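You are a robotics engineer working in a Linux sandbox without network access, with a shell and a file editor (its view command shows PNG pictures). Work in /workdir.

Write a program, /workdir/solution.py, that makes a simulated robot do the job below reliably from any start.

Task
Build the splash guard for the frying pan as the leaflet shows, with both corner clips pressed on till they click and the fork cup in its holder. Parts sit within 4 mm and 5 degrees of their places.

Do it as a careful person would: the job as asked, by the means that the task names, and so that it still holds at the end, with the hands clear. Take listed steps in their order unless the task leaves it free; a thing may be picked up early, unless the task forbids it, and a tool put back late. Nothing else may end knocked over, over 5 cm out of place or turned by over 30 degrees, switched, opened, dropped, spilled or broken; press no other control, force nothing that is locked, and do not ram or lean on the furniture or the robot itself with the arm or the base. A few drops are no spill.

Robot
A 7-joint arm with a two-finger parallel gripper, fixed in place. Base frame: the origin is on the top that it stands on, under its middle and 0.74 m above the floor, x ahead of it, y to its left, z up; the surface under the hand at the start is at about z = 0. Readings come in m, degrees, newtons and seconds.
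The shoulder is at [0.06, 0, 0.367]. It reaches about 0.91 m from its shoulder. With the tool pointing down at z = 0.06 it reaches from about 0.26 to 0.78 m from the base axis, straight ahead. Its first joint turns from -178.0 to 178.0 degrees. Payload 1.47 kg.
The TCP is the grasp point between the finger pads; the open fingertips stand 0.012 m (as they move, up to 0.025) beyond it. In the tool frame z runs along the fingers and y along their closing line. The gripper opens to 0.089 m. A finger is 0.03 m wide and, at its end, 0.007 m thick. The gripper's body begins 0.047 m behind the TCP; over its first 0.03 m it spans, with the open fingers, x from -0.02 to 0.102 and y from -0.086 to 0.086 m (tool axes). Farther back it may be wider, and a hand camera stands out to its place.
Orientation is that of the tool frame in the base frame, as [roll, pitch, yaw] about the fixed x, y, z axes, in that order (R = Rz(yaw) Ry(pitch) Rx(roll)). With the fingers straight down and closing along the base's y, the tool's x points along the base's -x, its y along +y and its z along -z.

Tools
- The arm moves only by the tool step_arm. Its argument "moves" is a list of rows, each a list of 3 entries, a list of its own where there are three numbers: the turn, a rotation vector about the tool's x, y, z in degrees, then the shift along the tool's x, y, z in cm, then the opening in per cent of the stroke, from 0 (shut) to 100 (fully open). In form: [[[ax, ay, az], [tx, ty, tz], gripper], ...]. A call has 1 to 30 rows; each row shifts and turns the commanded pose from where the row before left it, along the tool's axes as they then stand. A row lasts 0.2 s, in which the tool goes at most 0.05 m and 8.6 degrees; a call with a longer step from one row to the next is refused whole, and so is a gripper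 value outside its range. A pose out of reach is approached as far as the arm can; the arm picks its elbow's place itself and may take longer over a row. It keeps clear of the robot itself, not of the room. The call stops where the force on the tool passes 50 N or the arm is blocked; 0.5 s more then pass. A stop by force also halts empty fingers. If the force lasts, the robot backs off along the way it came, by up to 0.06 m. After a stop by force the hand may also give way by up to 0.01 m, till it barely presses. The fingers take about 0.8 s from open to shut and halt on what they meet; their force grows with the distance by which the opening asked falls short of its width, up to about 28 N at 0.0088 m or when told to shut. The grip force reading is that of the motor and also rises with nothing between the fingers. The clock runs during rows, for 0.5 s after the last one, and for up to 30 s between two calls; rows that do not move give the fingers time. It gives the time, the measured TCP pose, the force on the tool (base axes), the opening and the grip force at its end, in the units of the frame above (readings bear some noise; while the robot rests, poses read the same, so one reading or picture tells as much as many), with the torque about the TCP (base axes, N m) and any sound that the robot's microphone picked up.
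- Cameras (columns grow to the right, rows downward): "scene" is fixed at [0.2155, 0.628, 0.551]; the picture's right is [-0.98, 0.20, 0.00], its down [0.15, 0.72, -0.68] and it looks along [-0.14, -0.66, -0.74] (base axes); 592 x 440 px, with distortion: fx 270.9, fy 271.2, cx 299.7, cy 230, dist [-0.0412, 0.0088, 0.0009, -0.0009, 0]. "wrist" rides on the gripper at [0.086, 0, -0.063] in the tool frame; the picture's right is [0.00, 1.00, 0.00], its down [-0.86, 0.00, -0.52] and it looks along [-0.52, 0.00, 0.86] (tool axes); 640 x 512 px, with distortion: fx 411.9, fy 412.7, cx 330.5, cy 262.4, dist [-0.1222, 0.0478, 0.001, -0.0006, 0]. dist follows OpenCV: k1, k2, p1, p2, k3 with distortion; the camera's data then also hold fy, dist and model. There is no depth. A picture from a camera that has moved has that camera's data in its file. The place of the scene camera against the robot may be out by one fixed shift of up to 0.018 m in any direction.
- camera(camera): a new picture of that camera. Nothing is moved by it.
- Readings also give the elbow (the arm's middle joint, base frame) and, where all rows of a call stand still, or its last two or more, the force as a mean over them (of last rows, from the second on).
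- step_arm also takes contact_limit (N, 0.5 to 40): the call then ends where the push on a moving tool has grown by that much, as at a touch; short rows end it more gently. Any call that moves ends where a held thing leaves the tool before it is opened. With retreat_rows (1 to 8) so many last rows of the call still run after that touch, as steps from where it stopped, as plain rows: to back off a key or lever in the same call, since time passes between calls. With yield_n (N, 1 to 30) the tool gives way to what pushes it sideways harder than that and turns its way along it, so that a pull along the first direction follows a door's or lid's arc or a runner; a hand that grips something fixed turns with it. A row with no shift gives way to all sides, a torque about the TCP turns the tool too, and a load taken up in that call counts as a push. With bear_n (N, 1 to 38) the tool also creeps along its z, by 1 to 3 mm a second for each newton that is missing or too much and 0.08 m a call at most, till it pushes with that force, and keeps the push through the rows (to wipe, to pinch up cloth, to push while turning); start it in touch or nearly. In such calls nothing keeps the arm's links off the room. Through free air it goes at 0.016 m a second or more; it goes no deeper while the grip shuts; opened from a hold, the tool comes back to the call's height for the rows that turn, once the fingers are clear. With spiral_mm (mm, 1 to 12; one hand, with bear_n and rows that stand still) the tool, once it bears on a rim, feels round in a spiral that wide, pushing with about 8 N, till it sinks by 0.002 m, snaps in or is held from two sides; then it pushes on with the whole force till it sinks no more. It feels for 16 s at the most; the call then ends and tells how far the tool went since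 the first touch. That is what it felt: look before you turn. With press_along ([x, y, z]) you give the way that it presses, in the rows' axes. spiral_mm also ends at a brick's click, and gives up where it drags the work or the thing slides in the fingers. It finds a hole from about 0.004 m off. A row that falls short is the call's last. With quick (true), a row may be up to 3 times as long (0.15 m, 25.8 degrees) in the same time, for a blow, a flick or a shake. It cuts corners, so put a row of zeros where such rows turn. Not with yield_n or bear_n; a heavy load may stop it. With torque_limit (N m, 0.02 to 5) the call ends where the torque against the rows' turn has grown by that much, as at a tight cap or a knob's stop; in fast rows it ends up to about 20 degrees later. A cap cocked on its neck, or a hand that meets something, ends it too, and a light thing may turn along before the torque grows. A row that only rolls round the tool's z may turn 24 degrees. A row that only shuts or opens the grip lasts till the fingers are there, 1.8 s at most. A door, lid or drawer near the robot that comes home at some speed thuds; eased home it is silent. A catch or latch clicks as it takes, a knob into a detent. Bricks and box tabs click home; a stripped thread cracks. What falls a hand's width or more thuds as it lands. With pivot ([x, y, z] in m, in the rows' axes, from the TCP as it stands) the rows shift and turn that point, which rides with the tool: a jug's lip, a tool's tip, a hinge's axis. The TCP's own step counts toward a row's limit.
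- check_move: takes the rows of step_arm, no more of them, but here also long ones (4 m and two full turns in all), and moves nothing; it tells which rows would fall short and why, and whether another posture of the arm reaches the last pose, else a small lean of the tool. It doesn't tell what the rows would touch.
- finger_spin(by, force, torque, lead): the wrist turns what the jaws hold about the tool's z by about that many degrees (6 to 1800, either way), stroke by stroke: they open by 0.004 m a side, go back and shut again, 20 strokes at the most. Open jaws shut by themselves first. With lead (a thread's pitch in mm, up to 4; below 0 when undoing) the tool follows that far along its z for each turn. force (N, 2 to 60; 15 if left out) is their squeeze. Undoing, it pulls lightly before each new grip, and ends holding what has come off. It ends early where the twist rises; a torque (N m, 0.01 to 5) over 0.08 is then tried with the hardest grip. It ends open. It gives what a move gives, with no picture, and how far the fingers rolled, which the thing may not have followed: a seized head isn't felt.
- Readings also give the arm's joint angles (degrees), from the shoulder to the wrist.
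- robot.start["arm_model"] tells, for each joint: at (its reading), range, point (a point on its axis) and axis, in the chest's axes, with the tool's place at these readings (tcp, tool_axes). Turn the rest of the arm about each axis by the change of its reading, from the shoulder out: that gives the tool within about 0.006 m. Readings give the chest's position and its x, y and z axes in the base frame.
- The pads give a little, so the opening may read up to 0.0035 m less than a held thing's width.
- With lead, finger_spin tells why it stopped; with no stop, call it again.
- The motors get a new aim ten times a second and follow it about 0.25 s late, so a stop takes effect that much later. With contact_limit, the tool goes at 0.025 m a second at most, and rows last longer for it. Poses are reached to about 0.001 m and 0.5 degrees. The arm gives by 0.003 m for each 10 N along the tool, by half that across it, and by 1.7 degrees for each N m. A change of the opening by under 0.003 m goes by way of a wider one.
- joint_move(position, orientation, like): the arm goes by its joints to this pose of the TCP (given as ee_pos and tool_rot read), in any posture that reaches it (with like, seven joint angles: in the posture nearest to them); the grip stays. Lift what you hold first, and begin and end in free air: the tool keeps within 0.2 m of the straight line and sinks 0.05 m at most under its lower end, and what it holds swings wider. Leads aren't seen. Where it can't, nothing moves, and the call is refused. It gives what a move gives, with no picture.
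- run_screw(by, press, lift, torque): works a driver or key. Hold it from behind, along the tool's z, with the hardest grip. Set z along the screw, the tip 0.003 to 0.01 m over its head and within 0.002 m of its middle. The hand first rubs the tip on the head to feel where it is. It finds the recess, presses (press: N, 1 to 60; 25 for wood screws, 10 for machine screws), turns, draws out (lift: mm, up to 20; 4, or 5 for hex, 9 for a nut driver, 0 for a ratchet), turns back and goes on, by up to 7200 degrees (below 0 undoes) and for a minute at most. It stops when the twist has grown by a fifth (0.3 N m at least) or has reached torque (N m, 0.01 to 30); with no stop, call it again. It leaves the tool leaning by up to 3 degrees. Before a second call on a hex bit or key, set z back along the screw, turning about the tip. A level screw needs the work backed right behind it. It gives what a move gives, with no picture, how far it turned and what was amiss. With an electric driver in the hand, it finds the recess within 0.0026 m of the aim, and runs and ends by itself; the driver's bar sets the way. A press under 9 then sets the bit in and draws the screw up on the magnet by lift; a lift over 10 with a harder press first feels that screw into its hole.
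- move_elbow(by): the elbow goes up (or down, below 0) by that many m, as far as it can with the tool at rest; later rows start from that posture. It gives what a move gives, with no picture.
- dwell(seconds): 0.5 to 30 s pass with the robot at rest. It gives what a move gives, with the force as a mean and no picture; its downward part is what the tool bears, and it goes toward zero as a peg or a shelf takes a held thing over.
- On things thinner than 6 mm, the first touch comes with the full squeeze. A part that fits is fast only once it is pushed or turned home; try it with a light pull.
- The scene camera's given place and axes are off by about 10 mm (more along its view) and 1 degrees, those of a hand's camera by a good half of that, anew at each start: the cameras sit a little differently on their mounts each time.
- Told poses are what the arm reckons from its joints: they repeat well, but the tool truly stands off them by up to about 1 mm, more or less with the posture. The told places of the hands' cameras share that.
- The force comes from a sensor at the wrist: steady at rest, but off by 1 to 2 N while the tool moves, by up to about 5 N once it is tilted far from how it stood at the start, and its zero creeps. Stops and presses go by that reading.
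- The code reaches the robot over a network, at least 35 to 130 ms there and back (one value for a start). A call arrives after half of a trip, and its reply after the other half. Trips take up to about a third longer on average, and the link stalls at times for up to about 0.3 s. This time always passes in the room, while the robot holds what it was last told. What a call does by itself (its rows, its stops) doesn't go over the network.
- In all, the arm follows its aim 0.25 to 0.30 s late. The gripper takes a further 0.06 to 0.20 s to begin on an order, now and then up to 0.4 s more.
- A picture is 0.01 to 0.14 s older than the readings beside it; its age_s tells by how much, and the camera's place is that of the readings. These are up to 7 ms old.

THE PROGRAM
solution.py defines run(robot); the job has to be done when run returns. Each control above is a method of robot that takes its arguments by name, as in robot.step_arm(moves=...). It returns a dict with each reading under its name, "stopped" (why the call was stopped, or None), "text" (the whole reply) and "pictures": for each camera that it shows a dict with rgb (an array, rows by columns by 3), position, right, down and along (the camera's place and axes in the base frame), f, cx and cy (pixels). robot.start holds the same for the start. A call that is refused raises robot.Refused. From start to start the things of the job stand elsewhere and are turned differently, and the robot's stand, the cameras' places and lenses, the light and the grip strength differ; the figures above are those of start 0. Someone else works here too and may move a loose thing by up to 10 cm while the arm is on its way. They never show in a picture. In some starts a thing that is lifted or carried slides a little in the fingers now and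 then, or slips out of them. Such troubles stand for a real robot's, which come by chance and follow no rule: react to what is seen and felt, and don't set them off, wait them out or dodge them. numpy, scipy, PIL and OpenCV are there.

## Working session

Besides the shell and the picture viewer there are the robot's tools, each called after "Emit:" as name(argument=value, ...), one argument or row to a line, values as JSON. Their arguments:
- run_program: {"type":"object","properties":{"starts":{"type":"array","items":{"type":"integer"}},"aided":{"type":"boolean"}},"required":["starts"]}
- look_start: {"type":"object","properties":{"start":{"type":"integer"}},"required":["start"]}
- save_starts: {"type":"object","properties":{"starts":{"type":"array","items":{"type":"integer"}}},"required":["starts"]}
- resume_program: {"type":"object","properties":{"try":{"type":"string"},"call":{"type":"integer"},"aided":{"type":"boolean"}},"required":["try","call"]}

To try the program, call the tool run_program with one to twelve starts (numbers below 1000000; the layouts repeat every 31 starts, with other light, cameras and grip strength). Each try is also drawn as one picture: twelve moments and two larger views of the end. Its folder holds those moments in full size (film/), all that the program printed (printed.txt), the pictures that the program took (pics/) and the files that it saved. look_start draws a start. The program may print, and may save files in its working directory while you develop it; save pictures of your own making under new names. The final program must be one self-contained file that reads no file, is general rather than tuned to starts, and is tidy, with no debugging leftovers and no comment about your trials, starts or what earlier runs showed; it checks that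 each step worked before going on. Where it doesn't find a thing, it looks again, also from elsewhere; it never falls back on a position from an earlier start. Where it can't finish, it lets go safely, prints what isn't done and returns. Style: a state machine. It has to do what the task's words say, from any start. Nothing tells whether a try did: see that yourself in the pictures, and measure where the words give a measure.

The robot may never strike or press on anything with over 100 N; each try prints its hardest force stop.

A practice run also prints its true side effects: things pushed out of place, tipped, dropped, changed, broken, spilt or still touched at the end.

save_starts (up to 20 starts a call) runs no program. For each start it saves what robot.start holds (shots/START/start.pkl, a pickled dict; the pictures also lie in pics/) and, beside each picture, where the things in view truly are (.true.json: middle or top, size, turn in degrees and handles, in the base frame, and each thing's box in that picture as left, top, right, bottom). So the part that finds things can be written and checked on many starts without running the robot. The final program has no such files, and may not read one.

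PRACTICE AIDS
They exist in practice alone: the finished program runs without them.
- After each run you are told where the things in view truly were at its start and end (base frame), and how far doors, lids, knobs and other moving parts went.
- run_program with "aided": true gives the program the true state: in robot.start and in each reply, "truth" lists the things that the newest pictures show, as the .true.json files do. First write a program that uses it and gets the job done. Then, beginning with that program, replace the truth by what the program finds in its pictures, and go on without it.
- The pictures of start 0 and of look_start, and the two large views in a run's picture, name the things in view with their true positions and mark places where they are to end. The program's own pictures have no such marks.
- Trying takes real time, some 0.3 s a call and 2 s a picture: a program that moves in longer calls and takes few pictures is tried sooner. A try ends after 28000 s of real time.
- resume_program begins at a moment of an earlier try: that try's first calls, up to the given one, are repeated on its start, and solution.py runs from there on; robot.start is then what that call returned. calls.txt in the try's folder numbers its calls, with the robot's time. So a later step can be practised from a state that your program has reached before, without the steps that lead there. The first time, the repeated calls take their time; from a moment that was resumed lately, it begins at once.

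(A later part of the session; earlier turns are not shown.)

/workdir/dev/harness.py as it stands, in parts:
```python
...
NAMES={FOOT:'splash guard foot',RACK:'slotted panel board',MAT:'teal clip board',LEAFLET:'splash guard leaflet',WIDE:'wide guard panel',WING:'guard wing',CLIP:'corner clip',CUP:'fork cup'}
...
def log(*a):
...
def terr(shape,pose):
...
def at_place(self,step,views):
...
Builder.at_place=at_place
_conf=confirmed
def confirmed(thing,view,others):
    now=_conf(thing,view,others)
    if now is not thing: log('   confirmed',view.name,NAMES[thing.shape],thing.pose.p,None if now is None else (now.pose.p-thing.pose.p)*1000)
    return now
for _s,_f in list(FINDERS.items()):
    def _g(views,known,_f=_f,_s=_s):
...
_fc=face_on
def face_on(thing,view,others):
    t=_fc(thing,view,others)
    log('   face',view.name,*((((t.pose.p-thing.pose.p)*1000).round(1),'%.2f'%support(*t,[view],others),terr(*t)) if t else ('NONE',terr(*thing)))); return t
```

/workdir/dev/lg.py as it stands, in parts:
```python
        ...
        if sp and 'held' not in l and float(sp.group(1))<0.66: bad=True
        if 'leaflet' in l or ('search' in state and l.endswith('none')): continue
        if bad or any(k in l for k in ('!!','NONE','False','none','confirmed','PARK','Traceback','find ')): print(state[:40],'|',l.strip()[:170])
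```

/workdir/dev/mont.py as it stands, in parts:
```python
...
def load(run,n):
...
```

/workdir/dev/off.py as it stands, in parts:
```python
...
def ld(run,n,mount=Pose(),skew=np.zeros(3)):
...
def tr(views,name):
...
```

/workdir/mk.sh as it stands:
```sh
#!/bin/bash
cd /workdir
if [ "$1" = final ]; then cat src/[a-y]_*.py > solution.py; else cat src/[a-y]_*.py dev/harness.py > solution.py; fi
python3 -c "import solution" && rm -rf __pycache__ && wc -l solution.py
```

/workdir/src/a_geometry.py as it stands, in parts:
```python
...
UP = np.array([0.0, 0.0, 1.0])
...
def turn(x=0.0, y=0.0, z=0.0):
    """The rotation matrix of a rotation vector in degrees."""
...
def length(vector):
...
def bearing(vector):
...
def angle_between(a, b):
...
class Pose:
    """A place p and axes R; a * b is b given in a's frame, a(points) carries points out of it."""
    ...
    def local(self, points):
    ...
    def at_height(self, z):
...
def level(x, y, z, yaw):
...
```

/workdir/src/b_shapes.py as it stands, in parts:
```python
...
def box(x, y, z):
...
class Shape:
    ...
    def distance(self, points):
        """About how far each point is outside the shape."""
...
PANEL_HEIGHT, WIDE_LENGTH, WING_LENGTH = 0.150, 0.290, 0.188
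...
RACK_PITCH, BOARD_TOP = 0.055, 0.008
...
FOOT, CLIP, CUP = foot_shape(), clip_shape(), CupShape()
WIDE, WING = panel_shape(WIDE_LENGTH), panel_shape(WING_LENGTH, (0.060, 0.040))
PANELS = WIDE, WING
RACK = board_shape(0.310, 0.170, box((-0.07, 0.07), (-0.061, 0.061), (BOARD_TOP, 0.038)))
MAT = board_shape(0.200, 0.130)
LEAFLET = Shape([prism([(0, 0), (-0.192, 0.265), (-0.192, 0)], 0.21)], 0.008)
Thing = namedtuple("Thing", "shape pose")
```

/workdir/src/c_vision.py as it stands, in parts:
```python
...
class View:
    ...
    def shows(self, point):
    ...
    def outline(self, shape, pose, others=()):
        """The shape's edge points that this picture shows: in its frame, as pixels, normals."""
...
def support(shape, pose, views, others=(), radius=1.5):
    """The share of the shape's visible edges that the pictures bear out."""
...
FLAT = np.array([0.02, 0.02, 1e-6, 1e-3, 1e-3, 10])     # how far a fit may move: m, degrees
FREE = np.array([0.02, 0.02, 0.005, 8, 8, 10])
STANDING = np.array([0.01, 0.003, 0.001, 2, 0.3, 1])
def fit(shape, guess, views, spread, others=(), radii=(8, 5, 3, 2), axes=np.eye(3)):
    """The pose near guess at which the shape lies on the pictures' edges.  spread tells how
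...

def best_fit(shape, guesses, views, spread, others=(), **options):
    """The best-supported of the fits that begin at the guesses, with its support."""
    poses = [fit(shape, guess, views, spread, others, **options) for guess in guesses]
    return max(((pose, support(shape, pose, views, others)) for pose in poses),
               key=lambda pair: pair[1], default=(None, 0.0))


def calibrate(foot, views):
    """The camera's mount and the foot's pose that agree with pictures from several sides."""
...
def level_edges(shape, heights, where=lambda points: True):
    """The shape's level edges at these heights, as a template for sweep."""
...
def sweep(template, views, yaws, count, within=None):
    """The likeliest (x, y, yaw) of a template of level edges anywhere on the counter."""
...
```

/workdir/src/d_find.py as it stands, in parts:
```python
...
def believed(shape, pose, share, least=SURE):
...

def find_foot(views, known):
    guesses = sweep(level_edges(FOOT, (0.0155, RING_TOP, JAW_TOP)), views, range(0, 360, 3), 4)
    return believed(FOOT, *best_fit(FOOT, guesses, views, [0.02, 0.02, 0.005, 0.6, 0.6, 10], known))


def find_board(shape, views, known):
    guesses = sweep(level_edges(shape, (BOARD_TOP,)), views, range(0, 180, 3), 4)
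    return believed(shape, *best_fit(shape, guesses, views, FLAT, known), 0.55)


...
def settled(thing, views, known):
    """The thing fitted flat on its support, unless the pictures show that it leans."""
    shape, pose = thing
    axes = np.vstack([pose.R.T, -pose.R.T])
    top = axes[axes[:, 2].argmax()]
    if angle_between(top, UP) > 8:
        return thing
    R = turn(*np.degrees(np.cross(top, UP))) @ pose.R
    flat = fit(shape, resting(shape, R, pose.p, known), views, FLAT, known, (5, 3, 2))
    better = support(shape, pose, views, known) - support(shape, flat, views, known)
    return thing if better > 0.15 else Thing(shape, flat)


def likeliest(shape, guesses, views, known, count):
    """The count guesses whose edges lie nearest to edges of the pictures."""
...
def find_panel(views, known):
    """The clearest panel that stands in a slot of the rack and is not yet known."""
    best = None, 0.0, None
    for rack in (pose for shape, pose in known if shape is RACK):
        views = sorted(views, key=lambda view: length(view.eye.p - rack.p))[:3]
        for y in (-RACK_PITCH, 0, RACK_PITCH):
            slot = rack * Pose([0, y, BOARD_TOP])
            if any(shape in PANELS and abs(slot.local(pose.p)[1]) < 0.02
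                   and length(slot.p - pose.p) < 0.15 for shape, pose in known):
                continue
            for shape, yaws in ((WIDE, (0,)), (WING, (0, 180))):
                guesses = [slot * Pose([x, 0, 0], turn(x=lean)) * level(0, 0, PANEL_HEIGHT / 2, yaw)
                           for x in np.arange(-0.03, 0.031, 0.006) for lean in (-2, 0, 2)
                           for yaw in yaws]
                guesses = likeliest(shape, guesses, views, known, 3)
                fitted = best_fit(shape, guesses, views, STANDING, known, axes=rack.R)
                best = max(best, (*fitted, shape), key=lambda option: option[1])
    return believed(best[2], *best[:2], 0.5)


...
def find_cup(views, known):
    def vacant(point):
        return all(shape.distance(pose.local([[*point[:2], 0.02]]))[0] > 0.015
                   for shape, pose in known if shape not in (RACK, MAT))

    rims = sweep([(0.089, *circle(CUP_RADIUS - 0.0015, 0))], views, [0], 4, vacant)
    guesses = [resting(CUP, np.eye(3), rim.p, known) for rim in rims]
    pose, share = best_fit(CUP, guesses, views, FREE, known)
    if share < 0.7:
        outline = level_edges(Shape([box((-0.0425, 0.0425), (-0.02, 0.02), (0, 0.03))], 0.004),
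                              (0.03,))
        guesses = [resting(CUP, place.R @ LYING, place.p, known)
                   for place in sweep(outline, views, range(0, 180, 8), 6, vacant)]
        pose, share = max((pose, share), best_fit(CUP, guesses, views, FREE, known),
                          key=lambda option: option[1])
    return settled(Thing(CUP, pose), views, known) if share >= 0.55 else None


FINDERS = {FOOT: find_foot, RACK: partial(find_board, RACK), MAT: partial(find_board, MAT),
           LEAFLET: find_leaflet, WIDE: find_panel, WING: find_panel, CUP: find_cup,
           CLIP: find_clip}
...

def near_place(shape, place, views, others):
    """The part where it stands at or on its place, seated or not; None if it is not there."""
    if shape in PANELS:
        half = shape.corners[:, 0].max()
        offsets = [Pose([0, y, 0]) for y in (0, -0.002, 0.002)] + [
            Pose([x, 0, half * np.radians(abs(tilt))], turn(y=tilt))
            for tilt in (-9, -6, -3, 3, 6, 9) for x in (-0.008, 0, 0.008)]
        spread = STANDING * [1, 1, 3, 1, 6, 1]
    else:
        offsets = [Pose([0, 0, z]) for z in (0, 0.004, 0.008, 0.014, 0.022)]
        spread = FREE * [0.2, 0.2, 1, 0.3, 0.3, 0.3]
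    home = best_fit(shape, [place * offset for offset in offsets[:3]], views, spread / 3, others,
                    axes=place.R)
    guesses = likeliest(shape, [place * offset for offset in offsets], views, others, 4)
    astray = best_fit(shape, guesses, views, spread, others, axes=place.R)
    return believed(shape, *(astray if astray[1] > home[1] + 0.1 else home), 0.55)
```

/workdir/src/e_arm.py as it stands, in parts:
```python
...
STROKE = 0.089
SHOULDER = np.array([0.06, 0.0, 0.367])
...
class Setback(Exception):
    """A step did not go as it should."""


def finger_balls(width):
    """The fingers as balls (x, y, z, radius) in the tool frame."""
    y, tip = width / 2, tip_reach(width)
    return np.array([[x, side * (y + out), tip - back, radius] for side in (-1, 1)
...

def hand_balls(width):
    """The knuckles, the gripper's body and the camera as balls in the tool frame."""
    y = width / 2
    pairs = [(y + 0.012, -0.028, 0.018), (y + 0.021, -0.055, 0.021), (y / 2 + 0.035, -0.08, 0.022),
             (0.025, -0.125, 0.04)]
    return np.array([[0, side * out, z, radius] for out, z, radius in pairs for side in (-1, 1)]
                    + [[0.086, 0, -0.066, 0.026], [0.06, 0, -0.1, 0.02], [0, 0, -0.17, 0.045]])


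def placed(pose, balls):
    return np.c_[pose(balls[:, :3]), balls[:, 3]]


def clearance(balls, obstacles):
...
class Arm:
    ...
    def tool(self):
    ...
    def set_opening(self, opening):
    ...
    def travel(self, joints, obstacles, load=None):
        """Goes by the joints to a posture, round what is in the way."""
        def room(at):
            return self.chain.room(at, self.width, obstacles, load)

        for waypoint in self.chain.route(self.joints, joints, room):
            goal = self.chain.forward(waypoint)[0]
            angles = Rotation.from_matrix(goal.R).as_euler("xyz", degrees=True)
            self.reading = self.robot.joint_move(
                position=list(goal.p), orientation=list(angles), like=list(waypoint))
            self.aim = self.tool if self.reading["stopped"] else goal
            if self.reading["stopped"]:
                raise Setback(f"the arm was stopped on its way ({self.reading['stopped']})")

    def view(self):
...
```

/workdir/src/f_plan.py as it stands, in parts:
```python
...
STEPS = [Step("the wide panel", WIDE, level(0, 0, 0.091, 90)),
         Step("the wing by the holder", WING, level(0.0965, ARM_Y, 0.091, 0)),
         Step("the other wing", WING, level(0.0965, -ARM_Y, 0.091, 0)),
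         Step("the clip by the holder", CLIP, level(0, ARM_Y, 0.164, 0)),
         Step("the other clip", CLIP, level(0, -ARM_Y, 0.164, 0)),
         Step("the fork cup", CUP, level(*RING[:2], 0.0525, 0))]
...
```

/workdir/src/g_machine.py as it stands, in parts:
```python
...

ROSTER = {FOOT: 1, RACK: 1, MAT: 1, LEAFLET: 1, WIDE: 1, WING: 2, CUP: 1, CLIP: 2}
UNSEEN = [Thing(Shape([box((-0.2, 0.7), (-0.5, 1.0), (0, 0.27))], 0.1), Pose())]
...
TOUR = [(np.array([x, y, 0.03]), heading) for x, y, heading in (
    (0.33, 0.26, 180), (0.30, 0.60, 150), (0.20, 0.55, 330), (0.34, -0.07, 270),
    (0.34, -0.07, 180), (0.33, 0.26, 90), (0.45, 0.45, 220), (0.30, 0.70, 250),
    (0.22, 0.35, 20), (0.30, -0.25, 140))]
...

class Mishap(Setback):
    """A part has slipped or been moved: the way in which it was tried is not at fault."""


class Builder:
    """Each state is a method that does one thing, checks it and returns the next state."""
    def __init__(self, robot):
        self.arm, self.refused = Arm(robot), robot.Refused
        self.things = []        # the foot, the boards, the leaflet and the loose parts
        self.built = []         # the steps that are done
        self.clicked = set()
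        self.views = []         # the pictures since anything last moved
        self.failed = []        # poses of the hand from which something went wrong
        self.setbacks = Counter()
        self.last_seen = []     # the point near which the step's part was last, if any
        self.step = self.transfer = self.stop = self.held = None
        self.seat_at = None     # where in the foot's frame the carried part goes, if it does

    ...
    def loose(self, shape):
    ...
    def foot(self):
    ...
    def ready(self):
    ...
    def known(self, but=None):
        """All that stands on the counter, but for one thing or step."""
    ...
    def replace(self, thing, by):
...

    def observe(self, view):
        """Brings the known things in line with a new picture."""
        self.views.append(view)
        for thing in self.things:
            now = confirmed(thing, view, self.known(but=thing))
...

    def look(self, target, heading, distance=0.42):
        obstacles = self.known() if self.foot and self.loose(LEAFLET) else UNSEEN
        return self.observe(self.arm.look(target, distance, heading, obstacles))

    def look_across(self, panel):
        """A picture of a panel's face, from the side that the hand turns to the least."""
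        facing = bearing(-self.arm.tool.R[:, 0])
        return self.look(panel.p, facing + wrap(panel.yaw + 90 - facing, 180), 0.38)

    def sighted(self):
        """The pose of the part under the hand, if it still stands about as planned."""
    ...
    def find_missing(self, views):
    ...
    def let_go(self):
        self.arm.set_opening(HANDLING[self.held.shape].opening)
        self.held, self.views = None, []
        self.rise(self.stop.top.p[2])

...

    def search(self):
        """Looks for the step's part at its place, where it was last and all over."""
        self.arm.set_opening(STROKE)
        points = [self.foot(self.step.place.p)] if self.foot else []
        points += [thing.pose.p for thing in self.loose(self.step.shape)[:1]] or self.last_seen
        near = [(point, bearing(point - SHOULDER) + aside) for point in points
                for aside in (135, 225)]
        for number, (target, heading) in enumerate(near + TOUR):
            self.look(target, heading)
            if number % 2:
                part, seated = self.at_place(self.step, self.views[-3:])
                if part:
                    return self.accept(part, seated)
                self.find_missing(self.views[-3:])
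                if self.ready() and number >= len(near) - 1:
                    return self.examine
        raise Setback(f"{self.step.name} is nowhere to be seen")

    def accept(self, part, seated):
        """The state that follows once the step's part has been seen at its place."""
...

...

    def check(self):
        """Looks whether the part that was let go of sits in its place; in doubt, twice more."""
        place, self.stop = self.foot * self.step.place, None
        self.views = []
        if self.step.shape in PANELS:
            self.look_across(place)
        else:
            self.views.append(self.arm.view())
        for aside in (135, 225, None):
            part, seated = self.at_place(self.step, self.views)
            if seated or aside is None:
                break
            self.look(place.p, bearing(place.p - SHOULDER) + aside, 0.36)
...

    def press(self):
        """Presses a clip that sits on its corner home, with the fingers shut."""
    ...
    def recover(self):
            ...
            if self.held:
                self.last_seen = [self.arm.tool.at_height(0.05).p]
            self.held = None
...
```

View /workdir/pics/o.png

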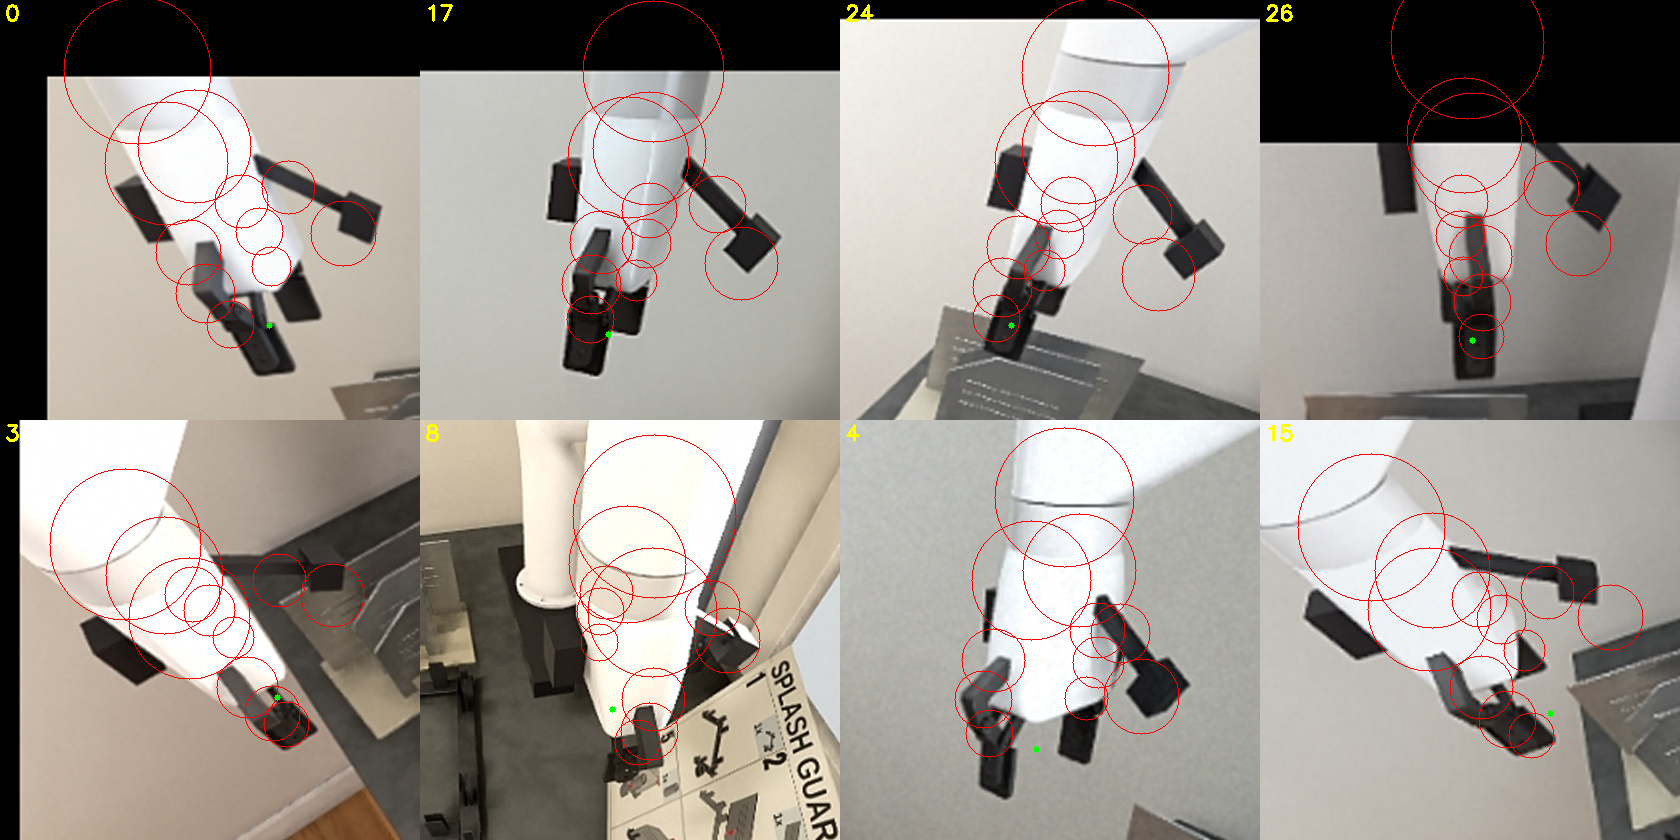

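```bash
cd /workdir; python3 - <<'E'
s=open('src/e_arm.py').read()
a=s.index('def hand_balls('); b=s.index('def placed(')
s=s[:a]+'''def hand_balls(width):
    """The knuckles, the gripper's body, the camera and the box behind as balls, likewise."""
    y = width / 2
    pairs = [(0, y + 0.012, -0.028, 0.018), (0, y + 0.021, -0.055, 0.021),
             (0, y / 2 + 0.035, -0.08, 0.022), (0, 0.025, -0.125, 0.04),
             (-0.049, 0.012, -0.089, 0.016)]
    singles = [(0, 0, -0.072, 0.026), (0, 0, -0.17, 0.045), (0.086, 0, -0.066, 0.026),
               (0.06, 0, -0.1, 0.02), (-0.042, 0, -0.115, 0.028)]
    return np.array([(x, side * out, z, radius) for x, out, z, radius in pairs for side in (-1, 1)]
                    + singles)


'''+s[b:]
s=s.replace('''    """A step did not go as it should."""
''','''    """A step did not go as it should."""


class Mishap(Setback):
    """A part has slipped or been moved: the way in which it was tried is not at fault."""
''')
s=s.replace('''            self.aim = self.tool if self.reading["stopped"] else goal
            if self.reading["stopped"]:
                raise Setback(f"the arm was stopped on its way ({self.reading['stopped']})")
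''','''            stopped = self.reading["stopped"]
            self.aim = self.tool if stopped else goal
            if stopped:
                raise (Mishap if "left the tool" in stopped else Setback)(stopped)
''')
open('src/e_arm.py','w').write(s)

s=open('src/g_machine.py').read()
s=s.replace('''class Mishap(Setback):
    """A part has slipped or been moved: the way in which it was tried is not at fault."""


''','')
s=s.replace("ROSTER = {FOOT: 1, RACK: 1, MAT: 1, LEAFLET: 1,","ROSTER = {FOOT: 1, LEAFLET: 1, RACK: 1, MAT: 1,")
a=s.index('    def observe(self, view):'); b=s.index('    def look_across(')
s=s[:a]+'''    def look(self, target, heading, distance=0.42):
        """A picture of target; the things that it shows to be gone are forgotten."""
        obstacles = self.known() if self.foot and self.loose(LEAFLET) else UNSEEN
        view = self.arm.look(target, distance, heading, obstacles)
        for thing in self.things:
            if gone(thing, view, self.known(but=thing)):
                self.replace(thing, None)
        return view

'''+s[b:]
s=s.replace("        self.views = []         # the pictures since anything last moved\n","")
s=s.replace("            self.views = []\n","").replace("        self.views = []\n","")
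s=s.replace("self.held, self.views = None, []","self.held = None")
a=s.index('    def search(self):'); b=s.index('    def accept(')
s=s[:a]+'''    def search(self):
        """Looks for the step's part at its place, then where it was last, then all over."""
        self.arm.set_opening(STROKE)
        views = self.look_round(self.foot(self.step.place.p)) if self.foot else []
        part, seated = self.at_place(self.step, views)
        if part:
            return self.accept(part, seated)
        near = [thing.pose.p for thing in self.loose(self.step.shape)][:1] or self.last_seen
        for point in near + [target for target, _ in TOUR]:
            views = views[-2:] + self.look_round(point)
            self.find_missing(views)
            if self.ready():
                return self.examine
        raise Setback(f"{self.step.name} is nowhere to be seen")

'''+s[b:]
s=s.replace('''    def look_across(self, panel):''','''    def look_round(self, target):
        """Two pictures of target, from the left and from the right."""
        return [self.look(target, bearing(target - SHOULDER) + aside, 0.4) for aside in (120, 240)]

    def look_across(self, panel):''')
a=s.index('    def check(self):'); b=s.index('    def press(self):')
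s=s[:a]+'''    def check(self):
        """Looks whether the part that was let go of sits in its place; in doubt, twice more."""
        place, self.stop = self.foot * self.step.place, None
        views = [self.look_across(place) if self.step.shape in PANELS else self.arm.view()]
        part, seated = self.at_place(self.step, views)
        if not seated:
            part, seated = self.at_place(self.step, views + self.look_round(place.p))
        if not part:
            raise Setback(f"{self.step.name} is not seen in its place")
        return self.accept(part, seated)

'''+s[b:]
s=s.replace('''                self.last_seen = [self.arm.tool.at_height(0.05).p]''','''                self.last_seen = [(self.last_seen[0] + self.arm.tool.at_height(0).p) / 2]''')
open('src/g_machine.py','w').write(s)

s=open('src/d_find.py').read()
a=s.index('def confirmed('); b=s.index('def face_on(')
s=s[:a]+'''def gone(thing, view, others):
    """Whether the picture shows that the thing is no longer where it was."""
    shape, pose = thing
    shown = len(view.outline(shape, pose, others)[0])
    if shown < max(0.7 * len(view.outline(shape, pose)[0]), 50) or not view.shows(pose.p):
        return False
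    return max(support(shape, pose, [view], others, 2.5),
               best_fit(shape, [pose], [view], FLAT / 4, others)[1]) < 0.4


'''+s[b:]
s=s.replace("    if angle_between(top, UP) > 8:\n        return thing\n","")
s=s.replace('''        views = sorted(views, key=lambda view: length(view.eye.p - rack.p))[:3]
        for y in (-RACK_PITCH, 0, RACK_PITCH):
            slot = rack * Pose([0, y, BOARD_TOP])
            if any(shape in PANELS and abs(slot.local(pose.p)[1]) < 0.02
                   and length(slot.p - pose.p) < 0.15 for shape, pose in known):
                continue
''','''        views = sorted(views, key=lambda view: length(view.eye.p - rack.p))[:3]
        for y in (-RACK_PITCH, 0, RACK_PITCH):
            slot = rack * Pose([0, y, BOARD_TOP])
            ends = slot(box((-0.13, 0.13), (0,), (PANEL_HEIGHT / 2,)))
            taken = any(shape in PANELS and abs(slot.local(pose.p)[1]) < 0.02
                        and length(slot.p - pose.p) < 0.15 for shape, pose in known)
            if taken or not all(any(view.shows(end) for view in views) for end in ends):
                continue
''')
open('src/d_find.py','w').write(s)
s=open('dev/harness.py').read()
a=s.index('_conf=confirmed'); b=s.index('for _s,_f in list(FINDERS')
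s=s[:a]+'''_gone=gone
def gone(thing,view,others):
    g=_gone(thing,view,others)
    if g: log('   GONE',view.name,NAMES[thing.shape],thing.pose.p,terr(*thing))
    return g
'''+s[b:]
open('dev/harness.py','w').write(s)
s=open('dev/lg.py').read()
s=s.replace("'confirmed'","'GONE'").replace("'leaflet' in l or ","")
open('dev/lg.py','w').write(s)
E
./mk.sh
cat > dev/t8.py <<'E'
exec(open('/workdir/dev/off.py').read())
# home/astray supports at each step's place, on every group of check/search/inspect views
NAME={WIDE:'wide guard panel',WING:'guard wing',CLIP:'corner clip',CUP:'fork cup'}
def hyp(shape,place,views,others):
    if shape in PANELS:
        half = shape.corners[:, 0].max()
        homes=[Pose([0, y, 0]) for y in (0, -0.002, 0.002)]
        offsets = [Pose([x, 0, half * np.radians(abs(tilt))], turn(y=tilt)) for tilt in (-9, -6, -3, 3, 6, 9) for x in (-0.008, 0, 0.008)]
        spread = STANDING * [1, 1, 3, 1, 6, 1]
    else:
        homes=[Pose()]
        offsets = [Pose([0, 0, z]) for z in (0.008, 0.014, 0.022)]
        spread = FREE * [0.2, 0.2, 1, 0.3, 0.3, 0.3]
    hs=np.array([.002,.002,.0005,.5,.3,.5])
    home = best_fit(shape, [place * o for o in homes], views, hs, others, axes=place.R)
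    astray = best_fit(shape, likeliest(shape, [place * o for o in offsets], views, others, 3), views, spread, others, axes=place.R)
    return home,astray
rows={}
for run in sorted(glob.glob('/workdir/runs/%s_start*'%sys.argv[1])):
    run=run.split('/')[-1]; n=len(glob.glob(f'/workdir/runs/{run}/v*.pkl')); groups=[]
    for i in range(8,min(n,60)):
        v=ld(run,'v%02d'%i,None)
        if v.tag not in('check','search','inspect') or not v.foot: last=None; continue
        if groups and groups[-1][-1].name=='v%02d'%(i-1) and groups[-1][-1].tag==v.tag:
            if len(groups[-1])<(2 if v.tag=='search' else 3): groups[-1].append(v)
        else: groups.append([v])
    for G in groups:
        v=G[0]
        for step in (STEPS if v.tag=='inspect' else [v.step]):
            place=v.foot*step.place; others=[k for k in v.known if length(k.pose.p-place.p)>.001]
            there=any(length(np.array(t['centre'])-place.p)<.005 for t in tr(G,NAME[step.shape]))
            home,astray=hyp(step.shape,place,G,others)
            rows.setdefault((NAME[step.shape],v.tag,there),[]).append((round(home[1],2),round(astray[1],2),round((astray[0].p-place.p)[2]*1000),run[9:]+v.name))
for k in sorted(rows):
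    r=rows[k]; print(k,len(r),'home lo',sorted(r)[:3],'hi',sorted(r)[-1],'astray-home',sorted(r,key=lambda x:x[0]-x[1])[:2])
E
python3 dev/t8.py 013
```

```text
1543 solution.py
('corner clip', 'check', True) 17 home lo [(np.float64(0.62), np.float64(0.74), 6, '12v23'), (np.float64(0.71), np.float64(0.48), 8, '15v27'), (np.float64(0.72), np.float64(0.48), 9, '10v27')] hi (np.float64(0.88), np.float64(0.58), 8, '15v23') astray-home [(np.float64(0.62), np.float64(0.74), 6, '12v23'), (np.float64(0.72), np.float64(0.63), 8, '9v23')]
('corner clip', 'inspect', True) 16 home lo [(np.float64(0.69), np.float64(0.59), 9, '12v32'), (np.float64(0.71), np.float64(0.75), 3, '15v32'), (np.float64(0.71), np.float64(0.78), 3, '10v32')] hi (np.float64(0.87), np.float64(0.89), 1, '11v32') astray-home [(np.float64(0.71), np.float64(0.78), 3, '10v32'), (np.float64(0.71), np.float64(0.75), 3, '15v32')]
('corner clip', 'search', False) 14 home lo [(np.float64(0.0), np.float64(0.0), 8, '13v25'), (np.float64(0.0), np.float64(0.0), 8, '8v31'), (np.float64(0.0), np.float64(0.0), 8, '8v41')] hi (np.float64(0.3), np.float64(0.41), 28, '8v28') astray-home [(np.float64(0.1), np.float64(0.27), 9, '13v31'), (np.float64(0.27), np.float64(0.42), 34, '13v28')]
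('fork cup', 'check', True) 8 home lo [(np.float64(0.69), np.float64(0.63), 7, '12v31'), (np.float64(0.89), np.float64(0.7), 9, '10v31'), (np.float64(0.97), np.float64(0.71), 8, '13v44')] hi (np.float64(1.0), np.float64(1.0), 4, '1v37') astray-home [(np.float64(1.0), np.float64(1.0), 4, '1v37'), (np.float64(0.99), np.float64(0.99), 3, '15v31')]
('fork cup', 'inspect', True) 8 home lo [(np.float64(0.81), np.float64(0.81), 0, '13v45'), (np.float64(0.9), np.float64(0.88), 2, '12v32'), (np.float64(0.9), np.float64(0.89), 1, '16v38')] hi (np.float64(0.96), np.float64(0.95), 2, '1v38') astray-home [(np.float64(0.9), np.float64(0.93), 2, '9v32'), (np.float64(0.91), np.float64(0.93), 1, '10v32')]
('fork cup', 'search', False) 2 home lo [(np.float64(0.25), np.float64(0.26), 28, '1v30'), (np.float64(0.41), np.float64(0.39), 15, '1v33')] hi (np.float64(0.41), np.float64(0.39), 15, '1v33') astray-home [(np.float64(0.25), np.float64(0.26), 28, '1v30'), (np.float64(0.41), np.float64(0.39), 15, '1v33')]
('guard wing', 'check', True) 19 home lo [(np.float64(0.71), np.float64(0.83), 5, '12v19'), (np.float64(0.75), np.float64(0.86), 6, '16v21'), (np.float64(0.82), np.float64(0.81), 4, '16v25')] hi (np.float64(0.99), np.float64(0.98), 4, '4v33') astray-home [(np.float64(0.71), np.float64(0.83), 5, '12v19'), (np.float64(0.75), np.float64(0.86), 6, '16v21')]
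('guard wing', 'inspect', True) 16 home lo [(np.float64(0.79), np.float64(0.79), 1, '10v32'), (np.float64(0.83), np.float64(0.84), 1, '10v32'), (np.float64(0.85), np.float64(0.85), 1, '9v32')] hi (np.float64(0.96), np.float64(0.96), 2, '13v45') astray-home [(np.float64(0.91), np.float64(0.93), 2, '11v32'), (np.float64(0.93), np.float64(0.95), 0, '15v32')]
('guard wing', 'search', False) 14 home lo [(np.float64(0.0), np.float64(0.0), 15, '16v17'), (np.float64(0.0), np.float64(0.0), 15, '4v29'), (np.float64(0.0), np.float64(0.0), 15, '8v17')] hi (np.float64(0.37), np.float64(0.41), 5, '4v57') astray-home [(np.float64(0.36), np.float64(0.49), 5, '4v42'), (np.float64(0.25), np.float64(0.37), 11, '4v39')]
('wide guard panel', 'check', True) 10 home lo [(np.float64(0.89), np.float64(0.84), 3, '1v11'), (np.float64(0.92), np.float64(0.9), 3, '13v11'), (np.float64(0.94), np.float64(0.92), 2, '16v11')] hi (np.float64(0.98), np.float64(0.91), 2, '15v11') astray-home [(np.float64(0.96), np.float64(0.97), 2, '12v11'), (np.float64(0.97), np.float64(0.98), 2, '8v11')]
('wide guard panel', 'inspect', True) 8 home lo [(np.float64(0.89), np.float64(0.91), 2, '15v32'), (np.float64(0.93), np.float64(0.95), 2, '10v32'), (np.float64(0.95), np.float64(0.92), 2, '11v32')] hi (np.float64(0.98), np.float64(0.98), 2, '16v38') astray-home [(np.float64(0.89), np.float64(0.91), 2, '15v32'), (np.float64(0.93), np.float64(0.95), 2, '10v32')]
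('wide guard panel', 'search', False) 32 home lo [(np.float64(0.05), np.float64(0.25), 8, '7v20'), (np.float64(0.06), np.float64(0.21), 24, '7v38'), (np.float64(0.06), np.float64(0.22), 24, '7v23')] hi (np.float64(0.41), np.float64(0.29), 25, '6v32') astray-home [(np.float64(0.05), np.float64(0.25), 8, '7v20'), (np.float64(0.06), np.float64(0.22), 24, '7v23')]
```

```bash
cd /workdir; python3 - <<'E'
s=open('src/d_find.py').read()
a=s.index('def near_place(')
s=s[:a]+'''def near_place(shape, place, views, others):
    """The part where it stands at or on its place, seated or not; None if it is not there."""
    if shape in PANELS:
        half = shape.corners[:, 0].max()
        offsets = [Pose([x, 0, half * np.radians(abs(tilt))], turn(y=tilt))
                   for tilt in (-9, -6, -3, 3, 6, 9) for x in (-0.008, 0, 0.008)]
        spread = STANDING * [1, 1, 3, 1, 6, 1]
    else:
        offsets = [Pose([0, 0, z]) for z in (0.008, 0.014, 0.022)]
        spread = FREE * [0.2, 0.2, 1, 0.3, 0.3, 0.3]
    home = best_fit(shape, [place * Pose([0, y, 0]) for y in (0, -0.002, 0.002)], views,
                    [0.002, 0.002, 0.001, 0.5, 0.3, 0.5], others, axes=place.R)
    guesses = likeliest(shape, [place * offset for offset in offsets], views, others, 3)
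    astray = best_fit(shape, guesses, views, spread, others, axes=place.R)
    return believed(shape, *astray, max(home[1] + 0.15, 0.68)) or believed(shape, *home, 0.55)
'''
open('src/d_find.py','w').write(s)
E
cat > dev/t9.py <<'E'
exec(open('/workdir/dev/off.py').read())
NAME={FOOT:'splash guard foot',RACK:'slotted panel board',MAT:'teal clip board',LEAFLET:'splash guard leaflet',WIDE:'wide guard panel',WING:'guard wing',CLIP:'corner clip',CUP:'fork cup'}
for run in sys.argv[1:]:
    run=run.rstrip('/').split('/')[-1]; t0=time.time()
    n=0
    while pickle.load(open(f'/workdir/runs/{run}/v%02d.pkl'%n,'rb'))['tag']=='survey': n+=1
    V=[ld(run,'v%02d'%i) for i in range(n)]
    foot=next(filter(None,(find_foot([v],[]) for v in V)))
    pose,mount=calibrate(level(*foot.pose.p[:2],0,foot.pose.yaw),V)
    b=Builder.__new__(Builder); b.things=[Thing(FOOT,pose)]; b.built=[]; b.find_missing(V); out=[]
    for t in b.things:
        c=t.pose({FOOT:[.0925,.0277,.033],RACK:[0,0,.019],MAT:[0,0,.004],LEAFLET:[-.096,0,.133]}.get(t.shape,[0,0,0]))
        T=min(tr(V,NAME[t.shape]),key=lambda u:length(u['centre']-c)); e=length(T['centre']-c)*1000
        sp=support(*t,V,b.known(but=t))
        out.append('%s %.0f/%.2f%s%s'%(NAME[t.shape].split()[-2 if t.shape in(RACK,MAT) else -1],e,sp,'' if t.shape not in(CLIP,CUP) or t.pose.tilt+T['tilt']<1 else ' t%.0f:%d'%(t.pose.tilt,T['tilt']),' BAD' if e>(12 if t.shape is LEAFLET else 5) else ''))
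    print(run,len(b.things),' '.join(out),'%.0fs'%(time.time()-t0),flush=True)
E
python3 dev/t9.py runs/012_* > /tmp/a.txt & python3 dev/t9.py runs/013_* ; wait; cat /tmp/a.txt
```

```text
013_start1 10 foot 1/0.81 leaflet 0/0.80 panel 1/0.89 clip 1/0.95 panel 1/0.91 wing 1/0.85 wing 1/0.87 cup 1/0.97 clip 0/0.81 clip 1/0.76 16s
013_start10 10 foot 1/0.76 leaflet 4/0.74 panel 2/0.92 clip 4/0.94 panel 3/0.87 wing 2/0.85 wing 2/0.84 cup 2/0.94 clip 2/0.75 clip 3/0.73 17s
013_start11 10 foot 1/0.80 leaflet 6/0.73 panel 1/0.88 clip 1/0.94 panel 1/0.95 wing 1/0.91 wing 1/0.89 cup 1/0.97 clip 0/0.80 clip 1/0.78 15s
013_start12 10 foot 1/0.76 leaflet 2/0.73 panel 0/0.85 clip 0/0.94 panel 1/0.85 wing 1/0.82 wing 1/0.83 cup 1/0.84 clip 1/0.67 clip 1/0.63 16s
013_start13 8 foot 2/0.83 leaflet 4/0.71 panel 689/0.98 BAD clip 2/0.93 panel 681/0.58 BAD cup 1/0.96 clip 2/0.78 clip 2/0.73 15s
013_start15 10 foot 2/0.81 leaflet 1/0.76 panel 1/0.91 clip 3/0.93 wing 1/0.90 panel 1/0.89 wing 2/0.83 cup 2/0.90 clip 2/0.78 clip 2/0.82 15s
013_start16 10 foot 0/0.81 leaflet 1/0.84 panel 1/0.85 clip 2/0.90 panel 1/0.88 wing 1/0.85 wing 1/0.88 cup 1/0.90 clip 1/0.72 clip 2/0.73 15s
013_start4 10 foot 1/0.84 leaflet 5/0.74 panel 1/0.90 clip 1/0.97 wing 1/0.90 panel 0/0.93 wing 0/0.89 cup 1/0.95 clip 1/0.81 clip 0/0.70 14s
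013_start6 7 foot 1/0.78 leaflet 1/0.58 panel 610/0.96 BAD clip 1/0.94 cup 1/0.93 clip 1/0.75 clip 2/0.77 11s
013_start7 7 foot 1/0.73 leaflet 2/0.48 panel 616/0.84 BAD clip 1/0.92 cup 1/0.85 clip 0/0.65 clip 1/0.63 10s
013_start8 10 foot 1/0.80 leaflet 7/0.75 panel 1/0.88 clip 1/0.91 panel 1/0.88 wing 1/0.89 wing 1/0.90 cup 2/0.91 clip 1/0.68 clip 1/0.72 12s
013_start9 10 foot 1/0.80 leaflet 1/0.80 panel 1/0.88 clip 1/0.96 panel 1/0.88 wing 2/0.84 wing 1/0.86 cup 1/0.94 clip 1/0.67 clip 1/0.64 13s
012_start0 10 foot 1/0.81 leaflet 4/0.69 panel 2/0.84 clip 0/0.92 wing 1/0.89 panel 1/0.89 wing 1/0.82 cup 1/0.91 clip 1/0.71 clip 1/0.77 17s
012_start14 10 foot 1/0.78 leaflet 6/0.80 panel 1/0.80 clip 2/0.93 wing 2/0.89 panel 1/0.92 wing 2/0.83 cup 2/0.69 t90:90 clip 2/0.65 clip 2/0.63 17s
012_start2 10 foot 1/0.81 leaflet 1/0.84 panel 2/0.82 clip 1/0.95 wing 1/0.93 panel 1/0.87 wing 1/0.84 cup 1/0.96 clip 2/0.75 clip 2/0.68 15s
012_start20 10 foot 1/0.79 leaflet 6/0.79 panel 1/0.90 clip 1/0.97 panel 0/0.91 wing 1/0.88 wing 1/0.89 cup 2/0.86 t11:11 clip 2/0.78 clip 1/0.73 15s
012_start27 10 foot 1/0.82 leaflet 4/0.66 panel 1/0.83 clip 1/0.91 wing 1/0.88 wing 1/0.85 panel 1/0.87 cup 721/0.80 t90:90 BAD clip 1/0.76 clip 1/0.72 16s
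012_start3 10 foot 0/0.81 leaflet 1/0.76 panel 2/0.86 clip 1/0.95 wing 1/0.90 panel 2/0.91 wing 2/0.84 cup 1/0.95 clip 1/0.75 clip 0/0.77 16s
```

```bash
cd /workdir; python3 - <<'E'
s=open('src/c_vision.py').read()
s=s.replace('''def best_fit(shape, guesses, views, spread, others=(), **options):
    """The best-supported of the fits that begin at the guesses, with its support."""
    poses = [fit(shape, guess, views, spread, others, **options) for guess in guesses]
    return max(((pose, support(shape, pose, views, others)) for pose in poses),
''','''def best_fit(shape, guesses, views, spread, others=(), allowed=None, **options):
    """The best-supported of the fits that begin at the guesses, with its support."""
    poses = [fit(shape, guess, views, spread, others, **options) for guess in guesses]
    return max(((pose, support(shape, pose, views, others)) for pose in filter(allowed, poses)),
''')
open('src/c_vision.py','w').write(s)
s=open('src/d_find.py').read()
s=s.replace('''def find_foot(views, known):''','''def plausible(shape, views, known, pose):
    """Whether the thing would stand clear of the known things, and not be hidden by them."""
    shown, bare = (sum(len(view.outline(shape, pose, others)[0]) for view in views)
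                   for others in (known, ()))
    return shown > 0.35 * bare and all(
        min(other.distance(place.local(pose(shape.points))).min(),
            shape.distance(pose.local(place(other.points))).min()) > -0.006
        for other, place in known)


def find_foot(views, known):''')
s=s.replace('''    guesses = sweep(level_edges(shape, (BOARD_TOP,)), views, range(0, 180, 3), 4)
    return believed(shape, *best_fit(shape, guesses, views, FLAT, known), 0.55)''','''    guesses = sweep(level_edges(shape, (BOARD_TOP,)), views, range(0, 180, 3), 6)
    return believed(shape, *best_fit(shape, guesses, views, FLAT, known,
                                     partial(plausible, shape, views, known)), 0.55)''')
s=s.replace('''    pose, share = best_fit(CUP, guesses, views, FREE, known)
''','''    allowed = partial(plausible, CUP, views, known)
    pose, share = best_fit(CUP, guesses, views, FREE, known, allowed)
''').replace("max((pose, share), best_fit(CUP, guesses, views, FREE, known),","max((pose, share), best_fit(CUP, guesses, views, FREE, known, allowed),")
open('src/d_find.py','w').write(s)
E
python3 dev/t9.py runs/012_start{27,14,20} > /tmp/a.txt & python3 dev/t9.py runs/013_start{13,6,7} ; wait; cat /tmp/a.txt; ./mk.sh
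```

```text
013_start13 10 foot 2/0.83 leaflet 4/0.82 panel 1/0.84 clip 2/0.93 wing 1/0.90 wing 1/0.91 panel 0/0.93 cup 1/0.96 clip 2/0.78 clip 2/0.73 16s
013_start6 10 foot 1/0.78 leaflet 1/0.73 panel 1/0.82 clip 1/0.94 panel 1/0.89 wing 1/0.86 wing 1/0.83 cup 1/0.93 clip 1/0.75 clip 2/0.77 13s
013_start7 10 foot 1/0.73 leaflet 2/0.63 panel 1/0.82 clip 1/0.92 panel 3/0.89 wing 2/0.80 wing 2/0.74 cup 1/0.85 clip 0/0.65 clip 1/0.63 14s
012_start27 10 foot 1/0.82 leaflet 4/0.66 panel 1/0.83 clip 1/0.93 wing 1/0.88 wing 1/0.85 panel 1/0.87 cup 1/0.77 t90:90 clip 1/0.76 clip 1/0.72 15s
012_start14 10 foot 1/0.78 leaflet 6/0.80 panel 1/0.80 clip 2/0.93 wing 2/0.89 panel 1/0.92 wing 2/0.83 cup 2/0.69 t90:90 clip 2/0.65 clip 2/0.63 14s
012_start20 10 foot 1/0.79 leaflet 6/0.79 panel 1/0.90 clip 1/0.97 panel 0/0.91 wing 1/0.88 wing 1/0.89 cup 2/0.86 t11:11 clip 2/0.78 clip 1/0.73 14s
1554 solution.py
```

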